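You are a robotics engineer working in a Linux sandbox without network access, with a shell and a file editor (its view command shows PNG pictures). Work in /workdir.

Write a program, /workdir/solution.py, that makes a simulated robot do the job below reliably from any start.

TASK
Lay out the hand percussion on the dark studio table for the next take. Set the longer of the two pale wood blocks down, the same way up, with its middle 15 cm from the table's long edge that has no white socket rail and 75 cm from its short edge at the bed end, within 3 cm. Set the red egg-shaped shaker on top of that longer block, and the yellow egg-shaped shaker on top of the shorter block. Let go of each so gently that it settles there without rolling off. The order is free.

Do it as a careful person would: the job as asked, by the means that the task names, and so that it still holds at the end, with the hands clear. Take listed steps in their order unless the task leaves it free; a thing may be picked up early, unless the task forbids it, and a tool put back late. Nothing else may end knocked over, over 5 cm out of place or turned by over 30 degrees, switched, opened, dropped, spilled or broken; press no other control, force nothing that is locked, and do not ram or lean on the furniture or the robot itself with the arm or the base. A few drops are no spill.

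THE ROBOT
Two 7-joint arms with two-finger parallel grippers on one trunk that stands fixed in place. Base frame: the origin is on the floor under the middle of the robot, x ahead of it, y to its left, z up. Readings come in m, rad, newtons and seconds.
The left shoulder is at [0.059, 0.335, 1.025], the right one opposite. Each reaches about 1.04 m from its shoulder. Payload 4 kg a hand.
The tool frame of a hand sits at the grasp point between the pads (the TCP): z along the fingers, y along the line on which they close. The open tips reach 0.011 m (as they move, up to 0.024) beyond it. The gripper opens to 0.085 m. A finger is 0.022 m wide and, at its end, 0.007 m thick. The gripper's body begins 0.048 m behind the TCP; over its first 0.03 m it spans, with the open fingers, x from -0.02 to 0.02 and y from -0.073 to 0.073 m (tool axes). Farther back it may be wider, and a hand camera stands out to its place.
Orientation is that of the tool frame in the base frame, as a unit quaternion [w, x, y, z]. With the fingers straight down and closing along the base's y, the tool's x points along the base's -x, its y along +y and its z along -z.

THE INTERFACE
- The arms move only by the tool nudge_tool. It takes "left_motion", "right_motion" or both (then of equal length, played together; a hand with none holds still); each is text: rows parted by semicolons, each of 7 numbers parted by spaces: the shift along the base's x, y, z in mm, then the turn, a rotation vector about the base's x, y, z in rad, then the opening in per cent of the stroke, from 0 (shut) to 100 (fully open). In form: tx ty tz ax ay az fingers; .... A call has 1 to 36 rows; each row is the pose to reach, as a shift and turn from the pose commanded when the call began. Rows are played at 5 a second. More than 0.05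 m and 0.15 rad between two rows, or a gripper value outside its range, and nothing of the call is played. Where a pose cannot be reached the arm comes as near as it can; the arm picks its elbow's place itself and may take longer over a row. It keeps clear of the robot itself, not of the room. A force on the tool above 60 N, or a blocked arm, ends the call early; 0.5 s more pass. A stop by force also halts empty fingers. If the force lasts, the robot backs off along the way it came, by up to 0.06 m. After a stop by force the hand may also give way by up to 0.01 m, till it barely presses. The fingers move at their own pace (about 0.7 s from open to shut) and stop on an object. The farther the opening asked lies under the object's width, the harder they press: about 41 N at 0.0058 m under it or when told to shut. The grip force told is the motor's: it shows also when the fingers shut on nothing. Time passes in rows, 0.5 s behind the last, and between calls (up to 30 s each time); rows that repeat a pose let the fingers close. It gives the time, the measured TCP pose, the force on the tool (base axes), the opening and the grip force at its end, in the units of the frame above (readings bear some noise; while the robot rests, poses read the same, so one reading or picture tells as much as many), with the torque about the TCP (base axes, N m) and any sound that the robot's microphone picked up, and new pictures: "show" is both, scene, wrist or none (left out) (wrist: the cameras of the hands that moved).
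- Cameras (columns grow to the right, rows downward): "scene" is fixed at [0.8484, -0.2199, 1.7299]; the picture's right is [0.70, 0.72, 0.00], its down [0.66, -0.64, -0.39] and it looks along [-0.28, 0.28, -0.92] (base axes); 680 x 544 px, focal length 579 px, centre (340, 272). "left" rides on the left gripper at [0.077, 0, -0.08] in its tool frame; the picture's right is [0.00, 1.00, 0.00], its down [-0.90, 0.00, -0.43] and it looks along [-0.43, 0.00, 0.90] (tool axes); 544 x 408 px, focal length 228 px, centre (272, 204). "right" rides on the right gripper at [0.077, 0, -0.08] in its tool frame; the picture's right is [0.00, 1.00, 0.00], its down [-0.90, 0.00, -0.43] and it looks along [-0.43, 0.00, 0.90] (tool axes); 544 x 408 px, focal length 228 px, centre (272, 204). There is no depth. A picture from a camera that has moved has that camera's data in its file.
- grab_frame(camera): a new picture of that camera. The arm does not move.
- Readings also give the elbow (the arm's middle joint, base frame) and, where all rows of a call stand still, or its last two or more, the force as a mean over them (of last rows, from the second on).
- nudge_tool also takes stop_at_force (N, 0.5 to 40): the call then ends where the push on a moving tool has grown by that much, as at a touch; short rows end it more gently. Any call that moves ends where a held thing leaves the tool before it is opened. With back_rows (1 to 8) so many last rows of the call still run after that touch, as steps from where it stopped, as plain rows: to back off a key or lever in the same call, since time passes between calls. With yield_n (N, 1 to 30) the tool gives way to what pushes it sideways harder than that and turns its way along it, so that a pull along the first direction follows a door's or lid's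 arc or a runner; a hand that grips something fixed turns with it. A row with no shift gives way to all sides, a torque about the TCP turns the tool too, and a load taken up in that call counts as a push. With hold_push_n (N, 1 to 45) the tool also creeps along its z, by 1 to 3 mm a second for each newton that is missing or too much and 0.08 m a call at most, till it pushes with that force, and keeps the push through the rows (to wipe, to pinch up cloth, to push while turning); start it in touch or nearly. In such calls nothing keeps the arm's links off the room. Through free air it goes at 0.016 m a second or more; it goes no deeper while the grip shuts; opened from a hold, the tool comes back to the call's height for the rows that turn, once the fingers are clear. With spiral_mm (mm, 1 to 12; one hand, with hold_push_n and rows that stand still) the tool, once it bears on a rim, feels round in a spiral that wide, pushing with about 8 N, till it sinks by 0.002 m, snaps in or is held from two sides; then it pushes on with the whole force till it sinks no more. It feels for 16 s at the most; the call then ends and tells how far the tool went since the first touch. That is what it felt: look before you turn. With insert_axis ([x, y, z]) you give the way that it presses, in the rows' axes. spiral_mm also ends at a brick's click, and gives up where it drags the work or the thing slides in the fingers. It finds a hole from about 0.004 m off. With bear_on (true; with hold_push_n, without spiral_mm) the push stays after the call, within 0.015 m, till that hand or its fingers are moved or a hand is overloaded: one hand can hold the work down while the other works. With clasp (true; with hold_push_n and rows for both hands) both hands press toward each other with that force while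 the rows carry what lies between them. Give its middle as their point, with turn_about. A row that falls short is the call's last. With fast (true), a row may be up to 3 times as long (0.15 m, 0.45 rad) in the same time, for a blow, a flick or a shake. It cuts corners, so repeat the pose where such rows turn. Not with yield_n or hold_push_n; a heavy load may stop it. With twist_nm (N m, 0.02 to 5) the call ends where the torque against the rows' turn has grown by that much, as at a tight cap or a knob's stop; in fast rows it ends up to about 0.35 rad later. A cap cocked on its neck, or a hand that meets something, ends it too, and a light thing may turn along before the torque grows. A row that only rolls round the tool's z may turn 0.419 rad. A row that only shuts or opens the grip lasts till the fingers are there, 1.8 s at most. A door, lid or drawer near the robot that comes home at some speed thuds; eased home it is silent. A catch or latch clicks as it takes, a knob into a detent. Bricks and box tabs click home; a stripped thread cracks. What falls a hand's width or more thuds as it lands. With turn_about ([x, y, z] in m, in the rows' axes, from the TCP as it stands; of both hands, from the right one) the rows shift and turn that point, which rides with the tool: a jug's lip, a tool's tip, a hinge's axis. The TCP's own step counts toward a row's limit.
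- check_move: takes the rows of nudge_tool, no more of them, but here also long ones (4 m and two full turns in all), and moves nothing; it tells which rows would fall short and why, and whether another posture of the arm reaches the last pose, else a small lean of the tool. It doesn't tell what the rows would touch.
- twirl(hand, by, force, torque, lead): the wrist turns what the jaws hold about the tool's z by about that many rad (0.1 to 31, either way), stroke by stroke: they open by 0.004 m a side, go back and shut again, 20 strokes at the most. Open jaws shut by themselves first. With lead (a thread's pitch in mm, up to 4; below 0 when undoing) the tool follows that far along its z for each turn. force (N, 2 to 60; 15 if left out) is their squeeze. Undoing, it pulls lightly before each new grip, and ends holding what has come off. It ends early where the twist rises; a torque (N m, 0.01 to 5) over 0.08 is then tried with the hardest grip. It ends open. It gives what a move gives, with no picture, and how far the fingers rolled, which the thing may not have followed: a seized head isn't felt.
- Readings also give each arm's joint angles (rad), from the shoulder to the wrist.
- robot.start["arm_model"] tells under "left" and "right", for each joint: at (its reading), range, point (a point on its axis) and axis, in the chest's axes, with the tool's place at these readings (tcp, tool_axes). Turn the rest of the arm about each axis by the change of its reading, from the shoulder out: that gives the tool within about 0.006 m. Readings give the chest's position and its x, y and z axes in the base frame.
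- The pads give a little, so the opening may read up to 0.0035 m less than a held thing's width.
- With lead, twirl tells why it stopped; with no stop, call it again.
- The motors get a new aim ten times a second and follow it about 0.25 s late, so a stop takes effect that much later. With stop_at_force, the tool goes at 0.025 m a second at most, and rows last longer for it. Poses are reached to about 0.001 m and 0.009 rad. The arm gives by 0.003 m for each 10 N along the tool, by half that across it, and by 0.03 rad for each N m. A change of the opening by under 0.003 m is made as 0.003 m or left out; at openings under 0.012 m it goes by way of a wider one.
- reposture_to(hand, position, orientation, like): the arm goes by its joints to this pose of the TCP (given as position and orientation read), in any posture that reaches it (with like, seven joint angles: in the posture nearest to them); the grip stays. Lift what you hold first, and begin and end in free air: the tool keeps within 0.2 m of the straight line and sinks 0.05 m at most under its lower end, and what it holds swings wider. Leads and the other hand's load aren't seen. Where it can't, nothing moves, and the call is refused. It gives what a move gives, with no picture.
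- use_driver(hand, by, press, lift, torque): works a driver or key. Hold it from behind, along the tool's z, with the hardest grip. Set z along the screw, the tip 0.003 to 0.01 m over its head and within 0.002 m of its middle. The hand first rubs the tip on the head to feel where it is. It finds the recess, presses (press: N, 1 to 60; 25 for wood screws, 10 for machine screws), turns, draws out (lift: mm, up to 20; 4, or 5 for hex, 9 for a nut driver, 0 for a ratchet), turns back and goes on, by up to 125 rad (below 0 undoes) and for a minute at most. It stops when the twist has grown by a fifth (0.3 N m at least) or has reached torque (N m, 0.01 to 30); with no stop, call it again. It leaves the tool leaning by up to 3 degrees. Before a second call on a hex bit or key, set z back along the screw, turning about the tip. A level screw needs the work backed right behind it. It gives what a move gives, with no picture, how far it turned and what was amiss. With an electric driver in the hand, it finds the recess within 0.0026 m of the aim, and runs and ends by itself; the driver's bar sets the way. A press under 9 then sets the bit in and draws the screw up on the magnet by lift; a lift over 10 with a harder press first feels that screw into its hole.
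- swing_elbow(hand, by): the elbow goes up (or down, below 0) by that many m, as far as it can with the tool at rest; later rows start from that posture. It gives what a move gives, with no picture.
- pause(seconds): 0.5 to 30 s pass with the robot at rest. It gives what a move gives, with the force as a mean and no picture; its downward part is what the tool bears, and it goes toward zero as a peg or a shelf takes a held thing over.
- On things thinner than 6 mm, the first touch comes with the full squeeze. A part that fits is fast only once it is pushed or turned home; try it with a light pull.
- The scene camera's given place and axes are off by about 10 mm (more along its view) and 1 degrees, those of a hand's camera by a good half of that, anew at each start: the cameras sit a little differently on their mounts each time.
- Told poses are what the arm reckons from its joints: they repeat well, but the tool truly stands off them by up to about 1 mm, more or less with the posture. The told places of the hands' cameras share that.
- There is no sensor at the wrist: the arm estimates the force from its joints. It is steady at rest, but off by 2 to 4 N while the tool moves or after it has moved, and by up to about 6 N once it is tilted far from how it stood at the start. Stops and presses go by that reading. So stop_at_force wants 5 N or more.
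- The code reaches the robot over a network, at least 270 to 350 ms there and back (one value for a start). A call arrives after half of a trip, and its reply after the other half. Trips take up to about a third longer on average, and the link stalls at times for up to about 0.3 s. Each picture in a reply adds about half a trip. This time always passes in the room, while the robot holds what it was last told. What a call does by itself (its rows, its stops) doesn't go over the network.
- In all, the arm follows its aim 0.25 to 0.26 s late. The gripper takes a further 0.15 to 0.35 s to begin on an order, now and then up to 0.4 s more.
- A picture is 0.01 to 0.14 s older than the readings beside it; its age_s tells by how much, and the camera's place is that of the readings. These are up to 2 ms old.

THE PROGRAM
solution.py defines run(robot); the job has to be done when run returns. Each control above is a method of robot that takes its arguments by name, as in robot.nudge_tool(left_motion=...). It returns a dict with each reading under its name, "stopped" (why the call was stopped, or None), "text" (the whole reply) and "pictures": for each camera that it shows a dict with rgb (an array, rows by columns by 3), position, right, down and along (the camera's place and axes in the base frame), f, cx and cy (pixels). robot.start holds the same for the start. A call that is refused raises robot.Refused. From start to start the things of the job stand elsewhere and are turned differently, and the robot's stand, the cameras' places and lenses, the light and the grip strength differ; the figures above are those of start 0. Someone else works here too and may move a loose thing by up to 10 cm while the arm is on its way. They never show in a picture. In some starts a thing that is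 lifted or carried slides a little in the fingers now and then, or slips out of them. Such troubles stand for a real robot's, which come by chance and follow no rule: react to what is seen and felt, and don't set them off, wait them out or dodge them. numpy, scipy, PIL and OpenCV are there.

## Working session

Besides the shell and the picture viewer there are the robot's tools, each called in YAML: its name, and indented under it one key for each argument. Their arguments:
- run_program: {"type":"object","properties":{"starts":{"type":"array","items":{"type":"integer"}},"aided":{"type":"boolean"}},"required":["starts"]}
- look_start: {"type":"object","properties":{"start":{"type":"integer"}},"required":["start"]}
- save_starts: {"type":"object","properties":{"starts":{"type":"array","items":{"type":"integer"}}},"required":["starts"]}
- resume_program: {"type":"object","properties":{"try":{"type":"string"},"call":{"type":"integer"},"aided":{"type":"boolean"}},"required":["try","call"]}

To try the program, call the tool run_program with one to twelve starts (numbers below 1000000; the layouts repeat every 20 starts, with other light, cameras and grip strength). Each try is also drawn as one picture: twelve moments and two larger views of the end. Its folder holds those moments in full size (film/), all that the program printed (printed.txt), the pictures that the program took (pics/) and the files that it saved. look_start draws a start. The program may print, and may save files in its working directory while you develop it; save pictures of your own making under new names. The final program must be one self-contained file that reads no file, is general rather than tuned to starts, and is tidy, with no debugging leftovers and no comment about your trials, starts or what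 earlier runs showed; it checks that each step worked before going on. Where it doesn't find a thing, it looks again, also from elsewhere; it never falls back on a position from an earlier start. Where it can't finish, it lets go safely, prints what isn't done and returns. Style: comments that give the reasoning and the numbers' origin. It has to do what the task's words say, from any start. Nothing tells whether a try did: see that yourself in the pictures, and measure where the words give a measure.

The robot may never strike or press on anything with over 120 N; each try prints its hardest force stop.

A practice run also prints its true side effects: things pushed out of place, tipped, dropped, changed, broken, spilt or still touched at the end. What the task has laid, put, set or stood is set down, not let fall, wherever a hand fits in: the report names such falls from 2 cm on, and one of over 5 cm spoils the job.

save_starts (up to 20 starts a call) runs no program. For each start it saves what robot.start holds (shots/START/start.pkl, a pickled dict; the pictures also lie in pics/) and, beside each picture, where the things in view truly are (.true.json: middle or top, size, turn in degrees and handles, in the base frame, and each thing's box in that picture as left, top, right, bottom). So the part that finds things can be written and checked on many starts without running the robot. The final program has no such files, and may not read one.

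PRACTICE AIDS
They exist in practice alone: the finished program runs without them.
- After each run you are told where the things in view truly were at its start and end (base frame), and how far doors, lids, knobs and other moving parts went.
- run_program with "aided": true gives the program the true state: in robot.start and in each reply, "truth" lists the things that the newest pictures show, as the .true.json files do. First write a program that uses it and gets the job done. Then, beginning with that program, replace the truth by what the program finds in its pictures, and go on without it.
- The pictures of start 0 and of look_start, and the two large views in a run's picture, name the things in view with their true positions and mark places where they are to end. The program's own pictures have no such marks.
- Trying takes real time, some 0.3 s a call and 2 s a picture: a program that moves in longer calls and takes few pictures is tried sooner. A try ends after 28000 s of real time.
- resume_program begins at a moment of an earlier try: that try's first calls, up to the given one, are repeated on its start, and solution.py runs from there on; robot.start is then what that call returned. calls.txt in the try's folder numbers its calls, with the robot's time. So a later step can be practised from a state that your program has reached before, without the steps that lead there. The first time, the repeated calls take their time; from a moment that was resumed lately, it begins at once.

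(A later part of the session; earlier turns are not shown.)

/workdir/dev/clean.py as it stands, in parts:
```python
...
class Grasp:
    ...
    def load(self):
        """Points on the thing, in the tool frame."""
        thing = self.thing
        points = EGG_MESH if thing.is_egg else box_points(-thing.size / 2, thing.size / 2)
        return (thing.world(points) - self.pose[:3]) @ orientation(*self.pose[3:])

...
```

View /workdir/runs/070_start710/film.png

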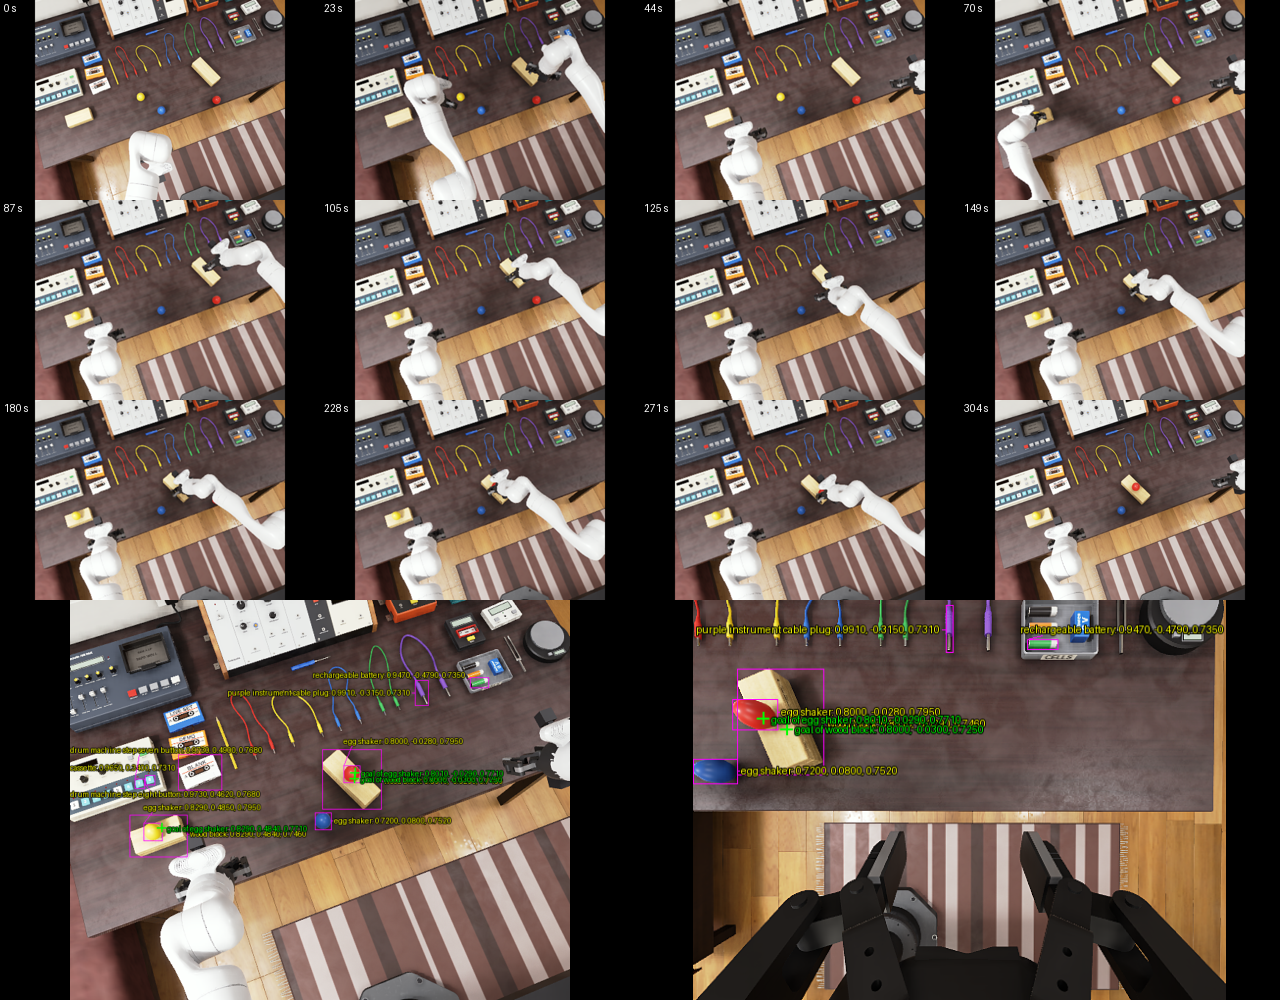

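run_program:
  starts: [480,483,487,488,489,491,492,493,494,495,498,477]
  aided: false

```text
start 480: the program ran to its end; ended at 213 s after 86 calls; force stops 0; side effects: none; picture: runs/071_start480/film.png
truly, at the start (base frame, m): wood block middle [0.697, -0.288, 0.746], turned 20.0 degrees; studio table front top [0.73, 0.01, 0.725], turned 0.0 degrees; egg shaker middle [0.692, -0.166, 0.752], turned -46.0 degrees; egg shaker middle [0.853, 0.191, 0.752], turned 40.0 degrees; wood block middle [0.73, 0.411, 0.746], turned 25.0 degrees; egg shaker middle [0.67, 0.13, 0.752], turned 0.0 degrees
truly, at the end (base frame, m): wood block middle [0.75, 0.018, 0.746], turned 20.0 degrees; studio table front top [0.73, 0.01, 0.725], turned 0.0 degrees; egg shaker middle [0.75, 0.018, 0.795], turned -46.0 degrees; egg shaker middle [0.73, 0.413, 0.795], turned 39.0 degrees; wood block middle [0.73, 0.411, 0.746], turned 25.0 degrees; egg shaker middle [0.67, 0.13, 0.752], turned 0.0 degrees; rechargeable battery middle [0.897, -0.429, 0.735], turned -90.0 degrees; cassette middle [0.915, 0.39, 0.731], turned -86.0 degrees; rechargeable battery middle [0.925, -0.429, 0.735], turned -90.0 degrees; purple instrument cable plug middle [0.941, -0.335, 0.731], turned -91.0 degrees; red patch cable plug middle [0.929, 0.236, 0.729], turned -91.0 degrees; purple instrument cable plug middle [0.941, -0.265, 0.731], turned 91.0 degrees; parts tray middle [0.925, -0.46, 0.734], turned -90.0 degrees; nine volt battery middle [0.925, -0.495, 0.737], turned 0.0 degrees; alkaline battery middle [0.953, -0.429, 0.735], turned -90.0 degrees; green patch cable plug middle [0.929, -0.187, 0.729], turned -91.0 degrees
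truly, parts that move: drum machine step eight button slides from 0 (shut) to 3 (open) mm: -0 at the start, -0 to -0 on the way, -0 at the end; drum machine step seven button slides from 0 (shut) to 3 (open) mm: -0 at the start, -0 to -0 on the way, -0 at the end; practice pad power button slides from 0 (shut) to 3 (open) mm: -0 at the start, -0 to -0 on the way, -0 at the end; drum machine step one button slides from 0 (shut) to 3 (open) mm: -0 at the start, -0 to -0 on the way, -0 at the end; drum machine step two button slides from 0 (shut) to 3 (open) mm: -0 at the start, -0 to -0 on the way, -0 at the end; drum machine step three button slides from 0 (shut) to 3 (open) mm: -0 at the start, -0 to -0 on the way, -0 at the end; drum machine step four button slides from 0 (shut) to 3 (open) mm: -0 at the start, -0 to -0 on the way, -0 at the end; drum machine step five button slides from 0 (shut) to 3 (open) mm: -0 at the start, -0 to -0 on the way, -0 at the end
done: the yellow egg is on the short block
done: the long block is at its place
done: the red egg is on the long block

start 483: the program ran to its end; ended at 263 s after 108 calls; force stops 0; side effects: none; picture: runs/071_start483/film.png
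truly, at the start (base frame, m): wood block middle [0.762, -0.239, 0.746], turned 20.0 degrees; studio table front top [0.78, 0.01, 0.725], turned 0.0 degrees; egg shaker middle [0.705, -0.129, 0.752], turned 160.0 degrees; egg shaker middle [0.888, 0.145, 0.752], turned -84.0 degrees; wood block middle [0.862, 0.385, 0.746], turned -110.0 degrees; egg shaker middle [0.72, 0.13, 0.752], turned 0.0 degrees
truly, at the end (base frame, m): wood block middle [0.8, 0.018, 0.746], turned 20.0 degrees; studio table front top [0.78, 0.01, 0.725], turned 0.0 degrees; egg shaker middle [0.8, 0.018, 0.795], turned 163.0 degrees; egg shaker middle [0.863, 0.384, 0.795], turned -84.0 degrees; wood block middle [0.862, 0.385, 0.746], turned -110.0 degrees; egg shaker middle [0.72, 0.13, 0.752], turned 0.0 degrees; rechargeable battery middle [0.947, -0.429, 0.735], turned -90.0 degrees; cassette middle [0.965, 0.39, 0.731], turned -86.0 degrees; rechargeable battery middle [0.975, -0.429, 0.735], turned -90.0 degrees; purple instrument cable plug middle [0.991, -0.335, 0.731], turned -91.0 degrees
truly, parts that move: drum machine step eight button slides from 0 (shut) to 3 (open) mm: -0 at the start, -0 to -0 on the way, -0 at the end; drum machine step seven button slides from 0 (shut) to 3 (open) mm: -0 at the start, -0 to -0 on the way, -0 at the end; drum machine fill button slides from 0 (shut) to 3 (open) mm: -0 at the start, -0 to -0 on the way, -0 at the end; drum machine play button slides from 0 (shut) to 3 (open) mm: -0 at the start, -0 to -0 on the way, -0 at the end; practice pad power button slides from 0 (shut) to 3 (open) mm: -0 at the start, -0 to -0 on the way, -0 at the end; drum machine step one button slides from 0 (shut) to 3 (open) mm: -0 at the start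, -0 to -0 on the way, -0 at the end; drum machine step two button slides from 0 (shut) to 3 (open) mm: -0 at the start, -0 to -0 on the way, -0 at the end; drum machine step three button slides from 0 (shut) to 3 (open) mm: -0 at the start, -0 to -0 on the way, -0 at the end
the red egg has slid in the fingers and is set down beside its block
done: the yellow egg is on the short block
done: the long block is at its place
done: the red egg is on the long block

start 487: the program ran to its end; ended at 202 s after 85 calls; force stops 0; side effects: none; picture: runs/071_start487/film.png
truly, at the start (base frame, m): wood block middle [0.717, -0.397, 0.746], turned 20.0 degrees; studio table front top [0.78, 0.01, 0.725], turned 0.0 degrees; egg shaker middle [0.743, -0.277, 0.752], turned 136.0 degrees; egg shaker middle [0.805, 0.202, 0.752], turned -179.0 degrees; wood block middle [0.715, 0.28, 0.746], turned 108.0 degrees; egg shaker middle [0.72, 0.13, 0.752], turned 0.0 degrees
truly, at the end (base frame, m): wood block middle [0.801, 0.022, 0.746], turned 20.0 degrees; studio table front top [0.78, 0.01, 0.725], turned 0.0 degrees; egg shaker middle [0.801, 0.022, 0.795], turned 156.0 degrees; egg shaker middle [0.715, 0.28, 0.795], turned -179.0 degrees; wood block middle [0.715, 0.28, 0.746], turned 107.0 degrees; egg shaker middle [0.72, 0.13, 0.752], turned 0.0 degrees; rechargeable battery middle [0.947, -0.429, 0.735], turned -90.0 degrees; cassette middle [0.965, 0.39, 0.731], turned -86.0 degrees; rechargeable battery middle [0.975, -0.429, 0.735], turned -90.0 degrees; purple instrument cable plug middle [0.991, -0.335, 0.731], turned -91.0 degrees
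truly, parts that move: practice pad power button slides from 0 (shut) to 3 (open) mm: -0 at the start, -0 to -0 on the way, -0 at the end; drum machine step one button slides from 0 (shut) to 3 (open) mm: -0 at the start, -0 to -0 on the way, -0 at the end; drum machine step two button slides from 0 (shut) to 3 (open) mm: -0 at the start, -0 to -0 on the way, -0 at the end; drum machine step three button slides from 0 (shut) to 3 (open) mm: -0 at the start, -0 to -0 on the way, -0 at the end; drum machine step four button slides from 0 (shut) to 3 (open) mm: -0 at the start, -0 to -0 on the way, -0 at the end; drum machine step five button slides from 0 (shut) to 3 (open) mm: -0 at the start, -0 to -0 on the way, -0 at the end; drum machine step six button slides from 0 (shut) to 3 (open) mm: -0 at the start, -0 to -0 on the way, -0 at the end; drum machine step seven button slides from 0 (shut) to 3 (open) mm: -0 at the start, -0 to -0 on the way, -0 at the end
done: the yellow egg is on the short block
done: the long block is at its place
done: the red egg is on the long block

start 488: the program ran to its end; ended at 205 s after 87 calls; force stops 0; side effects: none; picture: runs/071_start488/film.png
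truly, at the start (base frame, m): wood block middle [0.722, -0.392, 0.746], turned 20.0 degrees; studio table front top [0.73, 0.01, 0.725], turned 0.0 degrees; egg shaker middle [0.744, -0.195, 0.752], turned 116.0 degrees; egg shaker middle [0.828, 0.21, 0.752], turned -107.0 degrees; wood block middle [0.696, 0.295, 0.746], turned 75.0 degrees; egg shaker middle [0.67, 0.13, 0.752], turned 0.0 degrees
truly, at the end (base frame, m): wood block middle [0.752, 0.019, 0.746], turned 20.0 degrees; studio table front top [0.73, 0.01, 0.725], turned 0.0 degrees; egg shaker middle [0.753, 0.02, 0.795], turned 127.0 degrees; egg shaker middle [0.697, 0.294, 0.795], turned -117.0 degrees; wood block middle [0.696, 0.295, 0.746], turned 75.0 degrees; egg shaker middle [0.67, 0.13, 0.752], turned 0.0 degrees; rechargeable battery middle [0.897, -0.429, 0.735], turned -90.0 degrees; cassette middle [0.915, 0.39, 0.731], turned -86.0 degrees; rechargeable battery middle [0.925, -0.429, 0.735], turned -90.0 degrees; purple instrument cable plug middle [0.941, -0.335, 0.731], turned -91.0 degrees; drum machine step eight button middle [0.923, 0.512, 0.768], slid to -0.0 (shut 0.0, open 0.003); red patch cable plug middle [0.929, 0.236, 0.729], turned -91.0 degrees; purple instrument cable plug middle [0.941, -0.265, 0.731], turned 91.0 degrees; parts tray middle [0.925, -0.46, 0.734], turned -90.0 degrees; drum machine step seven button middle [0.923, 0.54, 0.768], slid to -0.0 (shut 0.0, open 0.003); nine volt battery middle [0.925, -0.495, 0.737], turned 0.0 degrees
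truly, parts that move: drum machine step eight button slides from 0 (shut) to 3 (open) mm: -0 at the start, -0 to -0 on the way, -0 at the end; drum machine step seven button slides from 0 (shut) to 3 (open) mm: -0 at the start, -0 to -0 on the way, -0 at the end; practice pad power button slides from 0 (shut) to 3 (open) mm: -0 at the start, -0 to -0 on the way, -0 at the end; drum machine step one button slides from 0 (shut) to 3 (open) mm: -0 at the start, -0 to -0 on the way, -0 at the end; drum machine step two button slides from 0 (shut) to 3 (open) mm: -0 at the start, -0 to -0 on the way, -0 at the end; drum machine step three button slides from 0 (shut) to 3 (open) mm: -0 at the start, -0 to -0 on the way, -0 at the end; drum machine step four button slides from 0 (shut) to 3 (open) mm: -0 at the start, -0 to -0 on the way, -0 at the end; drum machine step five button slides from 0 (shut) to 3 (open) mm: -0 at the start, -0 to -0 on the way, -0 at the end
done: the yellow egg is on the short block
done: the long block is at its place
done: the red egg is on the long block

start 489: the program ran to its end; ended at 205 s after 85 calls; force stops 0; side effects: none; picture: runs/071_start489/film.png
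truly, at the start (base frame, m): wood block middle [0.701, -0.285, 0.746], turned 20.0 degrees; studio table front top [0.73, 0.01, 0.725], turned 0.0 degrees; egg shaker middle [0.815, -0.169, 0.752], turned 49.0 degrees; egg shaker middle [0.804, 0.407, 0.752], turned 16.0 degrees; wood block middle [0.685, 0.384, 0.746], turned -40.0 degrees; egg shaker middle [0.67, 0.13, 0.752], turned 0.0 degrees
truly, at the end (base frame, m): wood block middle [0.751, 0.02, 0.746], turned 20.0 degrees; studio table front top [0.73, 0.01, 0.725], turned 0.0 degrees; egg shaker middle [0.752, 0.022, 0.795], turned 61.0 degrees; egg shaker middle [0.686, 0.384, 0.795], turned 26.0 degrees; wood block middle [0.685, 0.384, 0.746], turned -40.0 degrees; egg shaker middle [0.67, 0.13, 0.752], turned 0.0 degrees; rechargeable battery middle [0.897, -0.429, 0.735], turned -90.0 degrees; cassette middle [0.915, 0.39, 0.731], turned -86.0 degrees; rechargeable battery middle [0.925, -0.429, 0.735], turned -90.0 degrees; purple instrument cable plug middle [0.941, -0.335, 0.731], turned -91.0 degrees; drum machine step eight button middle [0.923, 0.512, 0.768], slid to -0.0 (shut 0.0, open 0.003); red patch cable plug middle [0.929, 0.236, 0.729], turned -91.0 degrees; purple instrument cable plug middle [0.941, -0.265, 0.731], turned 91.0 degrees; parts tray middle [0.925, -0.46, 0.734], turned -90.0 degrees; nine volt battery middle [0.925, -0.495, 0.737], turned 0.0 degrees; alkaline battery middle [0.953, -0.429, 0.735], turned -90.0 degrees
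truly, parts that move: drum machine step eight button slides from 0 (shut) to 3 (open) mm: -0 at the start, -0 to -0 on the way, -0 at the end; drum machine step seven button slides from 0 (shut) to 3 (open) mm: -0 at the start, -0 to -0 on the way, -0 at the end; drum machine step six button slides from 0 (shut) to 3 (open) mm: -0 at the start, -0 to -0 on the way, -0 at the end; drum machine step five button slides from 0 (shut) to 3 (open) mm: -0 at the start, -0 to -0 on the way, -0 at the end; practice pad power button slides from 0 (shut) to 3 (open) mm: -0 at the start, -0 to -0 on the way, -0 at the end; drum machine step one button slides from 0 (shut) to 3 (open) mm: -0 at the start, -0 to -0 on the way, -0 at the end; drum machine step two button slides from 0 (shut) to 3 (open) mm: -0 at the start, -0 to -0 on the way, -0 at the end; drum machine step three button slides from 0 (shut) to 3 (open) mm: -0 at the start, -0 to -0 on the way, -0 at the end
done: the yellow egg is on the short block
done: the long block is at its place
done: the red egg is on the long block

start 491: the program ran to its end; ended at 369 s after 161 calls; force stops 0; side effects: none; picture: runs/071_start491/film.png
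truly, at the start (base frame, m): wood block middle [0.757, -0.275, 0.746], turned 20.0 degrees; studio table front top [0.73, 0.01, 0.725], turned 0.0 degrees; egg shaker middle [0.724, -0.164, 0.752], turned 45.0 degrees; egg shaker middle [0.742, 0.218, 0.752], turned -116.0 degrees; wood block middle [0.784, 0.392, 0.746], turned -88.0 degrees; egg shaker middle [0.67, 0.13, 0.752], turned 0.0 degrees
truly, at the end (base frame, m): wood block middle [0.75, 0.018, 0.746], turned 19.0 degrees; studio table front top [0.73, 0.01, 0.725], turned 0.0 degrees; egg shaker middle [0.749, 0.019, 0.795], turned 48.0 degrees; egg shaker middle [0.785, 0.392, 0.795], turned -125.0 degrees; wood block middle [0.784, 0.392, 0.746], turned -88.0 degrees; egg shaker middle [0.67, 0.13, 0.752], turned 0.0 degrees; rechargeable battery middle [0.897, -0.429, 0.735], turned -90.0 degrees; cassette middle [0.915, 0.39, 0.731], turned -86.0 degrees; rechargeable battery middle [0.925, -0.429, 0.735], turned -90.0 degrees; purple instrument cable plug middle [0.941, -0.335, 0.731], turned -91.0 degrees; drum machine step eight button middle [0.923, 0.512, 0.768], slid to -0.0 (shut 0.0, open 0.003); red patch cable plug middle [0.929, 0.236, 0.729], turned -91.0 degrees; purple instrument cable plug middle [0.941, -0.265, 0.731], turned 91.0 degrees; parts tray middle [0.925, -0.46, 0.734], turned -90.0 degrees; drum machine step seven button middle [0.923, 0.54, 0.768], slid to -0.0 (shut 0.0, open 0.003); nine volt battery middle [0.925, -0.495, 0.737], turned 0.0 degrees
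truly, parts that move: drum machine step eight button slides from 0 (shut) to 3 (open) mm: -0 at the start, -0 to -0 on the way, -0 at the end; drum machine step seven button slides from 0 (shut) to 3 (open) mm: -0 at the start, -0 to -0 on the way, -0 at the end; drum machine step six button slides from 0 (shut) to 3 (open) mm: -0 at the start, -0 to -0 on the way, -0 at the end; practice pad power button slides from 0 (shut) to 3 (open) mm: -0 at the start, -0 to -0 on the way, -0 at the end; drum machine step one button slides from 0 (shut) to 3 (open) mm: -0 at the start, -0 to -0 on the way, -0 at the end; drum machine step two button slides from 0 (shut) to 3 (open) mm: -0 at the start, -0 to -0 on the way, -0 at the end; drum machine step three button slides from 0 (shut) to 3 (open) mm: -0 at the start, -0 to -0 on the way, -0 at the end; drum machine step four button slides from 0 (shut) to 3 (open) mm: -0 at the start, -0 to -0 on the way, -0 at the end
the yellow egg has slid in the fingers and is set down beside its block
the yellow egg has slid in the fingers and is set down beside its block
the long block is not where it was
the red egg has slid in the fingers and is set down beside its block
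done: the yellow egg is on the short block
done: the long block is at its place
done: the red egg is on the long block

start 492: the program ran to its end; ended at 213 s after 90 calls; force stops 0; side effects: none; picture: runs/071_start492/film.png
truly, at the start (base frame, m): wood block middle [0.711, -0.239, 0.746], turned 20.0 degrees; studio table front top [0.68, 0.06, 0.725], turned 0.0 degrees; egg shaker middle [0.681, -0.068, 0.752], turned 152.0 degrees; egg shaker middle [0.647, 0.405, 0.752], turned -164.0 degrees; wood block middle [0.753, 0.48, 0.746], turned 109.0 degrees; egg shaker middle [0.62, 0.18, 0.752], turned 0.0 degrees; green patch cable plug middle [0.879, -0.137, 0.729], turned -91.0 degrees; green patch cable plug middle [0.879, -0.093, 0.729], turned -92.0 degrees
truly, at the end (base frame, m): wood block middle [0.7, 0.068, 0.746], turned 20.0 degrees; studio table front top [0.68, 0.06, 0.725], turned 0.0 degrees; egg shaker middle [0.7, 0.068, 0.795], turned 172.0 degrees; egg shaker middle [0.754, 0.479, 0.795], turned -163.0 degrees; wood block middle [0.753, 0.48, 0.746], turned 109.0 degrees; egg shaker middle [0.62, 0.18, 0.752], turned 0.0 degrees; rechargeable battery middle [0.847, -0.379, 0.735], turned -90.0 degrees; rechargeable battery middle [0.875, -0.379, 0.735], turned -90.0 degrees; red patch cable plug middle [0.879, 0.286, 0.729], turned -91.0 degrees; cassette middle [0.865, 0.44, 0.731], turned -86.0 degrees; parts tray middle [0.875, -0.41, 0.734], turned -90.0 degrees; purple instrument cable plug middle [0.891, -0.285, 0.731], turned -91.0 degrees; nine volt battery middle [0.875, -0.445, 0.737], turned 0.0 degrees; red patch cable plug middle [0.879, 0.234, 0.729], turned 90.0 degrees; alkaline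 battery middle [0.903, -0.379, 0.735], turned -90.0 degrees; purple instrument cable plug middle [0.891, -0.215, 0.731], turned 91.0 degrees
truly, parts that move: drum machine step eight button slides from 0 (shut) to 3 (open) mm: -0 at the start, -0 to -0 on the way, -0 at the end; drum machine step seven button slides from 0 (shut) to 3 (open) mm: -0 at the start, -0 to -0 on the way, -0 at the end; drum machine step six button slides from 0 (shut) to 3 (open) mm: -0 at the start, -0 to -0 on the way, -0 at the end; drum machine fill button slides from 0 (shut) to 3 (open) mm: -0 at the start, -0 to -0 on the way, -0 at the end; drum machine step five button slides from 0 (shut) to 3 (open) mm: -0 at the start, -0 to -0 on the way, -0 at the end; drum machine clear button slides from 0 (shut) to 3 (open) mm: -0 at the start, -0 to -0 on the way, -0 at the end; drum machine step four button slides from 0 (shut) to 3 (open) mm: -0 at the start, -0 to -0 on the way, -0 at the end; drum machine step three button slides from 0 (shut) to 3 (open) mm: -0 at the start, -0 to -0 on the way, -0 at the end
the long block has moved
done: the yellow egg is on the short block
done: the long block is at its place
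done: the red egg is on the long block

start 493: the program ran to its end; ended at 222 s after 90 calls; force stops 0; side effects: none; picture: runs/071_start493/film.png
truly, at the start (base frame, m): wood block middle [0.733, -0.065, 0.746], turned 20.0 degrees; studio table front top [0.78, 0.06, 0.725], turned 0.0 degrees; egg shaker middle [0.865, -0.148, 0.752], turned 146.0 degrees; egg shaker middle [0.669, 0.083, 0.752], turned -15.0 degrees; wood block middle [0.807, 0.456, 0.746], turned -108.0 degrees; egg shaker middle [0.72, 0.18, 0.752], turned 0.0 degrees
truly, at the end (base frame, m): wood block middle [0.8, 0.065, 0.746], turned 20.0 degrees; studio table front top [0.78, 0.06, 0.725], turned 0.0 degrees; egg shaker middle [0.8, 0.065, 0.795], turned 146.0 degrees; egg shaker middle [0.807, 0.455, 0.795], turned -15.0 degrees; wood block middle [0.807, 0.456, 0.746], turned -107.0 degrees; egg shaker middle [0.72, 0.18, 0.752], turned 0.0 degrees; rechargeable battery middle [0.947, -0.379, 0.735], turned -90.0 degrees; rechargeable battery middle [0.975, -0.379, 0.735], turned -90.0 degrees; red patch cable plug middle [0.979, 0.286, 0.729], turned -91.0 degrees; cassette middle [0.965, 0.44, 0.731], turned -86.0 degrees; parts tray middle [0.975, -0.41, 0.734], turned -90.0 degrees; nine volt battery middle [0.975, -0.445, 0.737], turned 0.0 degrees
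truly, parts that move: drum machine step three button slides from 0 (shut) to 3 (open) mm: -0 at the start, -0 to -0 on the way, -0 at the end; drum machine step four button slides from 0 (shut) to 3 (open) mm: -0 at the start, -0 to -0 on the way, -0 at the end; drum machine step two button slides from 0 (shut) to 3 (open) mm: -0 at the start, -0 to -0 on the way, -0 at the end; drum machine step five button slides from 0 (shut) to 3 (open) mm: -0 at the start, -0 to -0 on the way, -0 at the end; drum machine step one button slides from 0 (shut) to 3 (open) mm: -0 at the start, -0 to -0 on the way, -0 at the end; practice pad power button slides from 0 (shut) to 3 (open) mm: -0 at the start, -0 to -0 on the way, -0 at the end; drum machine step six button slides from 0 (shut) to 3 (open) mm: -0 at the start, -0 to -0 on the way, -0 at the end; drum machine step seven button slides from 0 (shut) to 3 (open) mm: -0 at the start, -0 to -0 on the way, -0 at the end
the yellow egg has slid in the fingers and is set down beside its block
done: the yellow egg is on the short block
done: the long block is at its place
done: the red egg is on the long block

start 494: the program ran to its end; ended at 201 s after 85 calls; force stops 0; side effects: none; picture: runs/071_start494/film.png
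truly, at the start (base frame, m): wood block middle [0.685, -0.372, 0.746], turned 20.0 degrees; studio table front top [0.68, 0.01, 0.725], turned 0.0 degrees; egg shaker middle [0.571, -0.199, 0.752], turned -41.0 degrees; egg shaker middle [0.698, 0.373, 0.752], turned 93.0 degrees; wood block middle [0.66, 0.235, 0.746], turned 32.0 degrees; egg shaker middle [0.62, 0.13, 0.752], turned 0.0 degrees
truly, at the end (base frame, m): wood block middle [0.7, 0.016, 0.746], turned 20.0 degrees; studio table front top [0.68, 0.01, 0.725], turned 0.0 degrees; egg shaker middle [0.701, 0.016, 0.795], turned -41.0 degrees; egg shaker middle [0.66, 0.234, 0.795], turned 93.0 degrees; wood block middle [0.66, 0.235, 0.746], turned 32.0 degrees; egg shaker middle [0.62, 0.13, 0.752], turned 0.0 degrees; rechargeable battery middle [0.847, -0.429, 0.735], turned -90.0 degrees; cassette middle [0.865, 0.39, 0.731], turned -86.0 degrees; purple instrument cable plug middle [0.891, -0.335, 0.731], turned -91.0 degrees; rechargeable battery middle [0.875, -0.429, 0.735], turned -90.0 degrees; purple instrument cable plug middle [0.891, -0.265, 0.731], turned 91.0 degrees; red patch cable plug middle [0.879, 0.236, 0.729], turned -91.0 degrees; parts tray middle [0.875, -0.46, 0.734], turned -90.0 degrees; alkaline battery middle [0.903, -0.429, 0.735], turned -90.0 degrees; nine volt battery middle [0.875, -0.495, 0.737], turned 0.0 degrees; green patch cable plug middle [0.879, -0.187, 0.729], turned -91.0 degrees
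truly, parts that move: drum machine step eight button slides from 0 (shut) to 3 (open) mm: -0 at the start, -0 to -0 on the way, -0 at the end; drum machine step seven button slides from 0 (shut) to 3 (open) mm: -0 at the start, -0 to -0 on the way, -0 at the end; practice pad power button slides from 0 (shut) to 3 (open) mm: -0 at the start, -0 to -0 on the way, -0 at the end; drum machine step six button slides from 0 (shut) to 3 (open) mm: -0 at the start, -0 to -0 on the way, -0 at the end; drum machine step five button slides from 0 (shut) to 3 (open) mm: -0 at the start, -0 to -0 on the way, -0 at the end; drum machine step four button slides from 0 (shut) to 3 (open) mm: -0 at the start, -0 to -0 on the way, -0 at the end; drum machine step three button slides from 0 (shut) to 3 (open) mm: -0 at the start, -0 to -0 on the way, -0 at the end; drum machine fill button slides from 0 (shut) to 3 (open) mm: -0 at the start, -0 to -0 on the way, -0 at the end
done: the yellow egg is on the short block
done: the long block is at its place
done: the red egg is on the long block

start 495: the program ran to its end; ended at 207 s after 86 calls; force stops 0; side effects: none; picture: runs/071_start495/film.png
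truly, at the start (base frame, m): wood block middle [0.778, -0.235, 0.746], turned 20.0 degrees; studio table front top [0.78, 0.01, 0.725], turned 0.0 degrees; egg shaker middle [0.898, -0.133, 0.752], turned 164.0 degrees; egg shaker middle [0.785, 0.198, 0.752], turned -103.0 degrees; wood block middle [0.688, 0.454, 0.746], turned -117.0 degrees; egg shaker middle [0.72, 0.13, 0.752], turned 0.0 degrees
truly, at the end (base frame, m): wood block middle [0.802, 0.019, 0.746], turned 20.0 degrees; studio table front top [0.78, 0.01, 0.725], turned 0.0 degrees; egg shaker middle [0.803, 0.02, 0.795], turned -174.0 degrees; egg shaker middle [0.688, 0.453, 0.795], turned -103.0 degrees; wood block middle [0.688, 0.454, 0.746], turned -117.0 degrees; egg shaker middle [0.72, 0.13, 0.752], turned 0.0 degrees; rechargeable battery middle [0.947, -0.429, 0.735], turned -90.0 degrees; cassette middle [0.965, 0.39, 0.731], turned -86.0 degrees; rechargeable battery middle [0.975, -0.429, 0.735], turned -90.0 degrees; purple instrument cable plug middle [0.991, -0.335, 0.731], turned -91.0 degrees
truly, parts that move: drum machine step eight button slides from 0 (shut) to 3 (open) mm: -0 at the start, -0 to -0 on the way, -0 at the end; drum machine step seven button slides from 0 (shut) to 3 (open) mm: -0 at the start, -0 to -0 on the way, -0 at the end; drum machine step six button slides from 0 (shut) to 3 (open) mm: -0 at the start, -0 to -0 on the way, -0 at the end; practice pad power button slides from 0 (shut) to 3 (open) mm: -0 at the start, -0 to -0 on the way, -0 at the end; drum machine step one button slides from 0 (shut) to 3 (open) mm: -0 at the start, -0 to -0 on the way, -0 at the end; drum machine step two button slides from 0 (shut) to 3 (open) mm: -0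 at the start, -0 to -0 on the way, -0 at the end; drum machine step three button slides from 0 (shut) to 3 (open) mm: -0 at the start, -0 to -0 on the way, -0 at the end; drum machine step four button slides from 0 (shut) to 3 (open) mm: -0 at the start, -0 to -0 on the way, -0 at the end
done: the yellow egg is on the short block
done: the long block is at its place
done: the red egg is on the long block

start 498: the program ran to its end; ended at 211 s after 85 calls; force stops 0; side effects: none; picture: runs/071_start498/film.png
truly, at the start (base frame, m): wood block middle [0.769, -0.469, 0.746], turned 20.0 degrees; studio table front top [0.78, -0.04, 0.725], turned 0.0 degrees; egg shaker middle [0.77, -0.293, 0.752], turned 119.0 degrees; egg shaker middle [0.816, 0.173, 0.752], turned 7.0 degrees; wood block middle [0.79, 0.25, 0.746], turned 0.0 degrees; egg shaker middle [0.72, 0.08, 0.752], turned 0.0 degrees
truly, at the end (base frame, m): wood block middle [0.799, -0.029, 0.746], turned 20.0 degrees; studio table front top [0.78, -0.04, 0.725], turned 0.0 degrees; egg shaker middle [0.801, -0.028, 0.795], turned 149.0 degrees; egg shaker middle [0.791, 0.25, 0.795], turned 7.0 degrees; wood block middle [0.79, 0.25, 0.746], turned 0.0 degrees; egg shaker middle [0.72, 0.08, 0.752], turned 0.0 degrees; cassette middle [0.965, 0.34, 0.731], turned -86.0 degrees; rechargeable battery middle [0.947, -0.479, 0.735], turned -90.0 degrees; purple instrument cable plug middle [0.991, -0.315, 0.731], turned 91.0 degrees
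truly, parts that move: drum machine step eight button slides from 0 (shut) to 3 (open) mm: -0 at the start, -0 to -0 on the way, -0 at the end; drum machine step seven button slides from 0 (shut) to 3 (open) mm: -0 at the start, -0 to -0 on the way, -0 at the end; drum machine step six button slides from 0 (shut) to 3 (open) mm: -0 at the start, -0 to -0 on the way, -0 at the end; drum machine fill button slides from 0 (shut) to 3 (open) mm: -0 at the start, -0 to -0 on the way, -0 at the end; practice pad power button slides from 0 (shut) to 3 (open) mm: -0 at the start, -0 to -0 on the way, -0 at the end; drum machine step one button slides from 0 (shut) to 3 (open) mm: -0 at the start, -0 to -0 on the way, -0 at the end; drum machine step two button slides from 0 (shut) to 3 (open) mm: -0 at the start, -0 to -0 on the way, -0 at the end; drum machine step three button slides from 0 (shut) to 3 (open) mm: -0 at the start, -0 to -0 on the way, -0 at the end
done: the yellow egg is on the short block
done: the long block is at its place
done: the red egg is on the long block

start 477: the program ran to its end; ended at 169 s after 64 calls; force stops 0; side effects: none; picture: runs/071_start477/film.png
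truly, at the start (base frame, m): wood block middle [0.685, -0.492, 0.746], turned 20.0 degrees; studio table front top [0.73, 0.01, 0.725], turned 0.0 degrees; egg shaker middle [0.713, -0.11, 0.752], turned 12.0 degrees; egg shaker middle [0.62, 0.042, 0.752], turned -90.0 degrees; wood block middle [0.76, 0.205, 0.746], turned -82.0 degrees; egg shaker middle [0.67, 0.13, 0.752], turned 0.0 degrees
truly, at the end (base frame, m): wood block middle [0.765, -0.518, 0.746], turned 19.0 degrees; studio table front top [0.73, 0.01, 0.725], turned 0.0 degrees; egg shaker middle [0.749, -0.603, 0.752], turned 11.0 degrees; egg shaker middle [0.761, 0.206, 0.795], turned -91.0 degrees; wood block middle [0.76, 0.205, 0.746], turned -82.0 degrees; egg shaker middle [0.67, 0.13, 0.752], turned 0.0 degrees; rechargeable battery middle [0.897, -0.429, 0.735], turned -90.0 degrees; cassette middle [0.915, 0.39, 0.731], turned -86.0 degrees; rechargeable battery middle [0.925, -0.429, 0.735], turned -90.0 degrees; purple instrument cable plug middle [0.941, -0.335, 0.731], turned -91.0 degrees; red patch cable plug middle [0.929, 0.236, 0.729], turned -91.0 degrees; purple instrument cable plug middle [0.941, -0.265, 0.731], turned 91.0 degrees; parts tray middle [0.925, -0.46, 0.734], turned -90.0 degrees; nine volt battery middle [0.925, -0.495, 0.737], turned 0.0 degrees; green patch cable plug middle [0.929, -0.187, 0.729], turned -91.0 degrees; alkaline battery middle [0.953, -0.429, 0.735], turned -90.0 degrees
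truly, parts that move: drum machine step eight button slides from 0 (shut) to 3 (open) mm: -0 at the start, -0 to -0 on the way, -0 at the end; drum machine step seven button slides from 0 (shut) to 3 (open) mm: -0 at the start, -0 to -0 on the way, -0 at the end; practice pad power button slides from 0 (shut) to 3 (open) mm: -0 at the start, -0 to -0 on the way, -0 at the end; drum machine step one button slides from 0 (shut) to 3 (open) mm: -0 at the start, -0 to -0 on the way, -0 at the end; drum machine step two button slides from 0 (shut) to 3 (open) mm: -0 at the start, -0 to -0 on the way, -0 at the end; drum machine step three button slides from 0 (shut) to 3 (open) mm: -0 at the start, -0 to -0 on the way, -0 at the end; drum machine step four button slides from 0 (shut) to 3 (open) mm: -0 at the start, -0 to -0 on the way, -0 at the end; drum machine step five button slides from 0 (shut) to 3 (open) mm: -0 at the start, -0 to -0 on the way, -0 at the end
the long block has moved
there is no free place for the red egg
there is no free place for the red egg
there is no free place for the red egg
there is no free place for the red egg
there is no free place for the red egg
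there is no free place for the red egg
there is no free place for the red egg
there is no free place for the red egg
done: the yellow egg is on the short block
NOT DONE: the long block is not at its place
NOT DONE: the red egg is not on the long block
```

View /workdir/runs/071_start477/film.png

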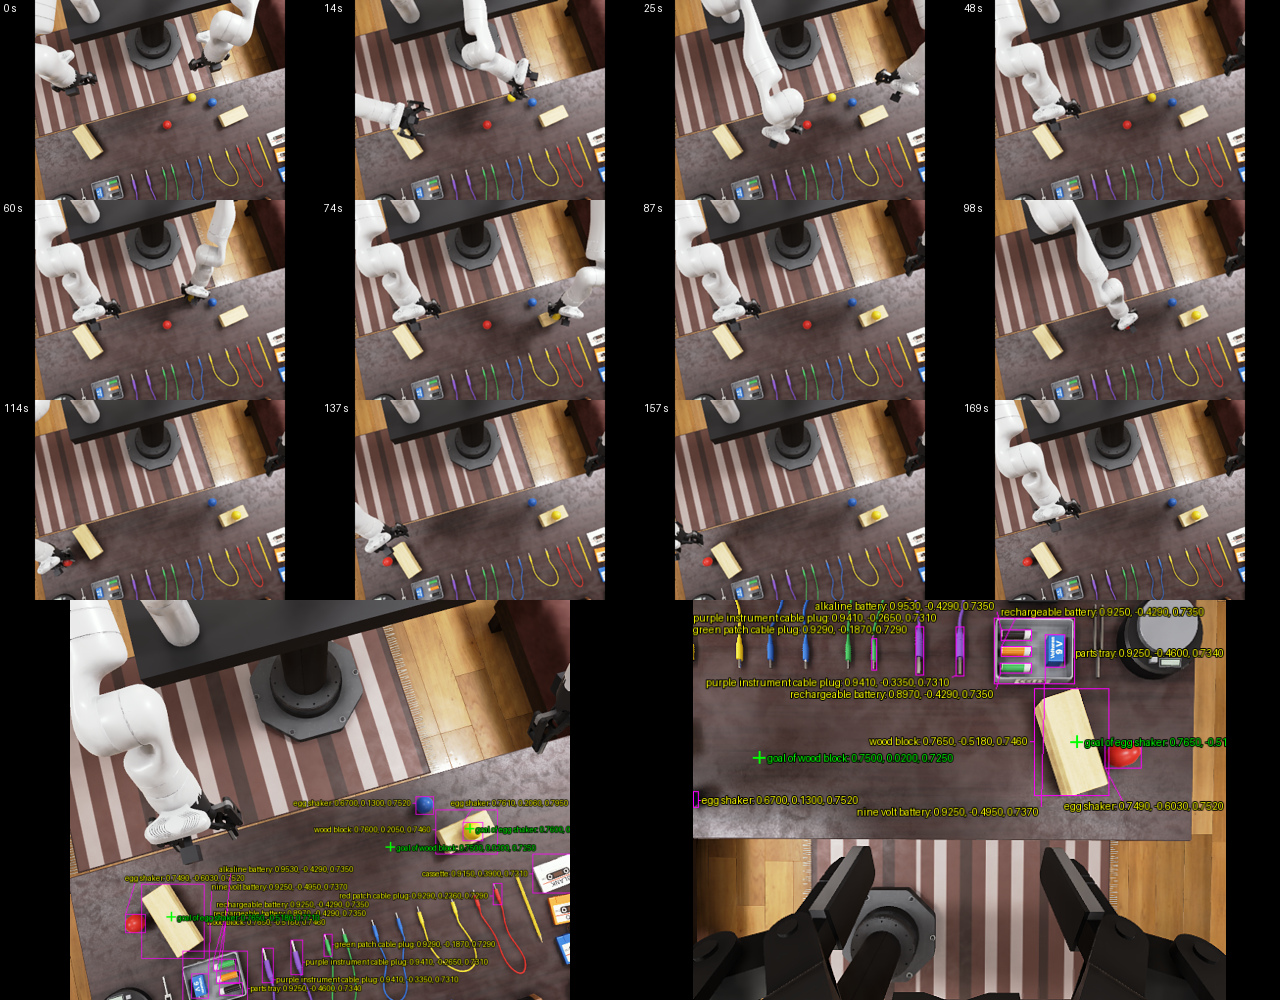

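```bash
cd /workdir && cp dev/clean.py dev/v071.py && python - <<'P'
import json,glob
for n in range(700,720):
    seen={}
    for f in glob.glob(f'/workdir/shots/{n}/pics/*.true.json'):
        d=json.load(open(f))
        if n==700 and 'scene' in f: print(str(d)[:900])
P
grep -h "has moved\|not where it was" runs/*/printed.txt | sort | uniq -c
```

```text
{'time_s': 0.0, 'things': [{'name': 'wood block', 'centre': [0.697, -0.288, 0.746], 'size': [0.16, 0.06, 0.043], 'yaw': 20.0, 'tilt': 0, 'foot_top_z': [0.725, 0.768], 'box': [112, 287, 169, 385]}, {'name': 'studio table front', 'top': [0.73, 0.01, 0.725], 'size': [0.24, 1.48], 'yaw': 0.0}, {'name': 'egg shaker', 'centre': [0.692, -0.166, 0.752], 'size': [0.042, 0.042, 0.055], 'yaw': -46.0, 'tilt': 0, 'foot_top_z': [0.725, 0.78], 'box': [197, 320, 221, 345]}, {'name': 'egg shaker', 'centre': [0.853, 0.191, 0.752], 'size': [0.042, 0.042, 0.055], 'yaw': 40.0, 'tilt': 0, 'foot_top_z': [0.725, 0.78], 'box': [402, 414, 428, 440]}, {'name': 'wood block', 'centre': [0.73, 0.411, 0.746], 'size': [0.125, 0.06, 0.043], 'yaw': 25.0, 'tilt': 0, 'foot_top_z': [0.725, 0.768], 'box': [502, 315, 576, 397]}, {'name': 'egg shaker', 'centre': [0.67, 0.13, 0.752], 'size': [0.042, 0.042, 0.055], 'yaw': 0.0, '
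     33 the long block has moved
      7 the long block is not where it was
      2 the red egg has moved
      2 the red egg is not where it was
      2 the yellow egg is not where it was
```

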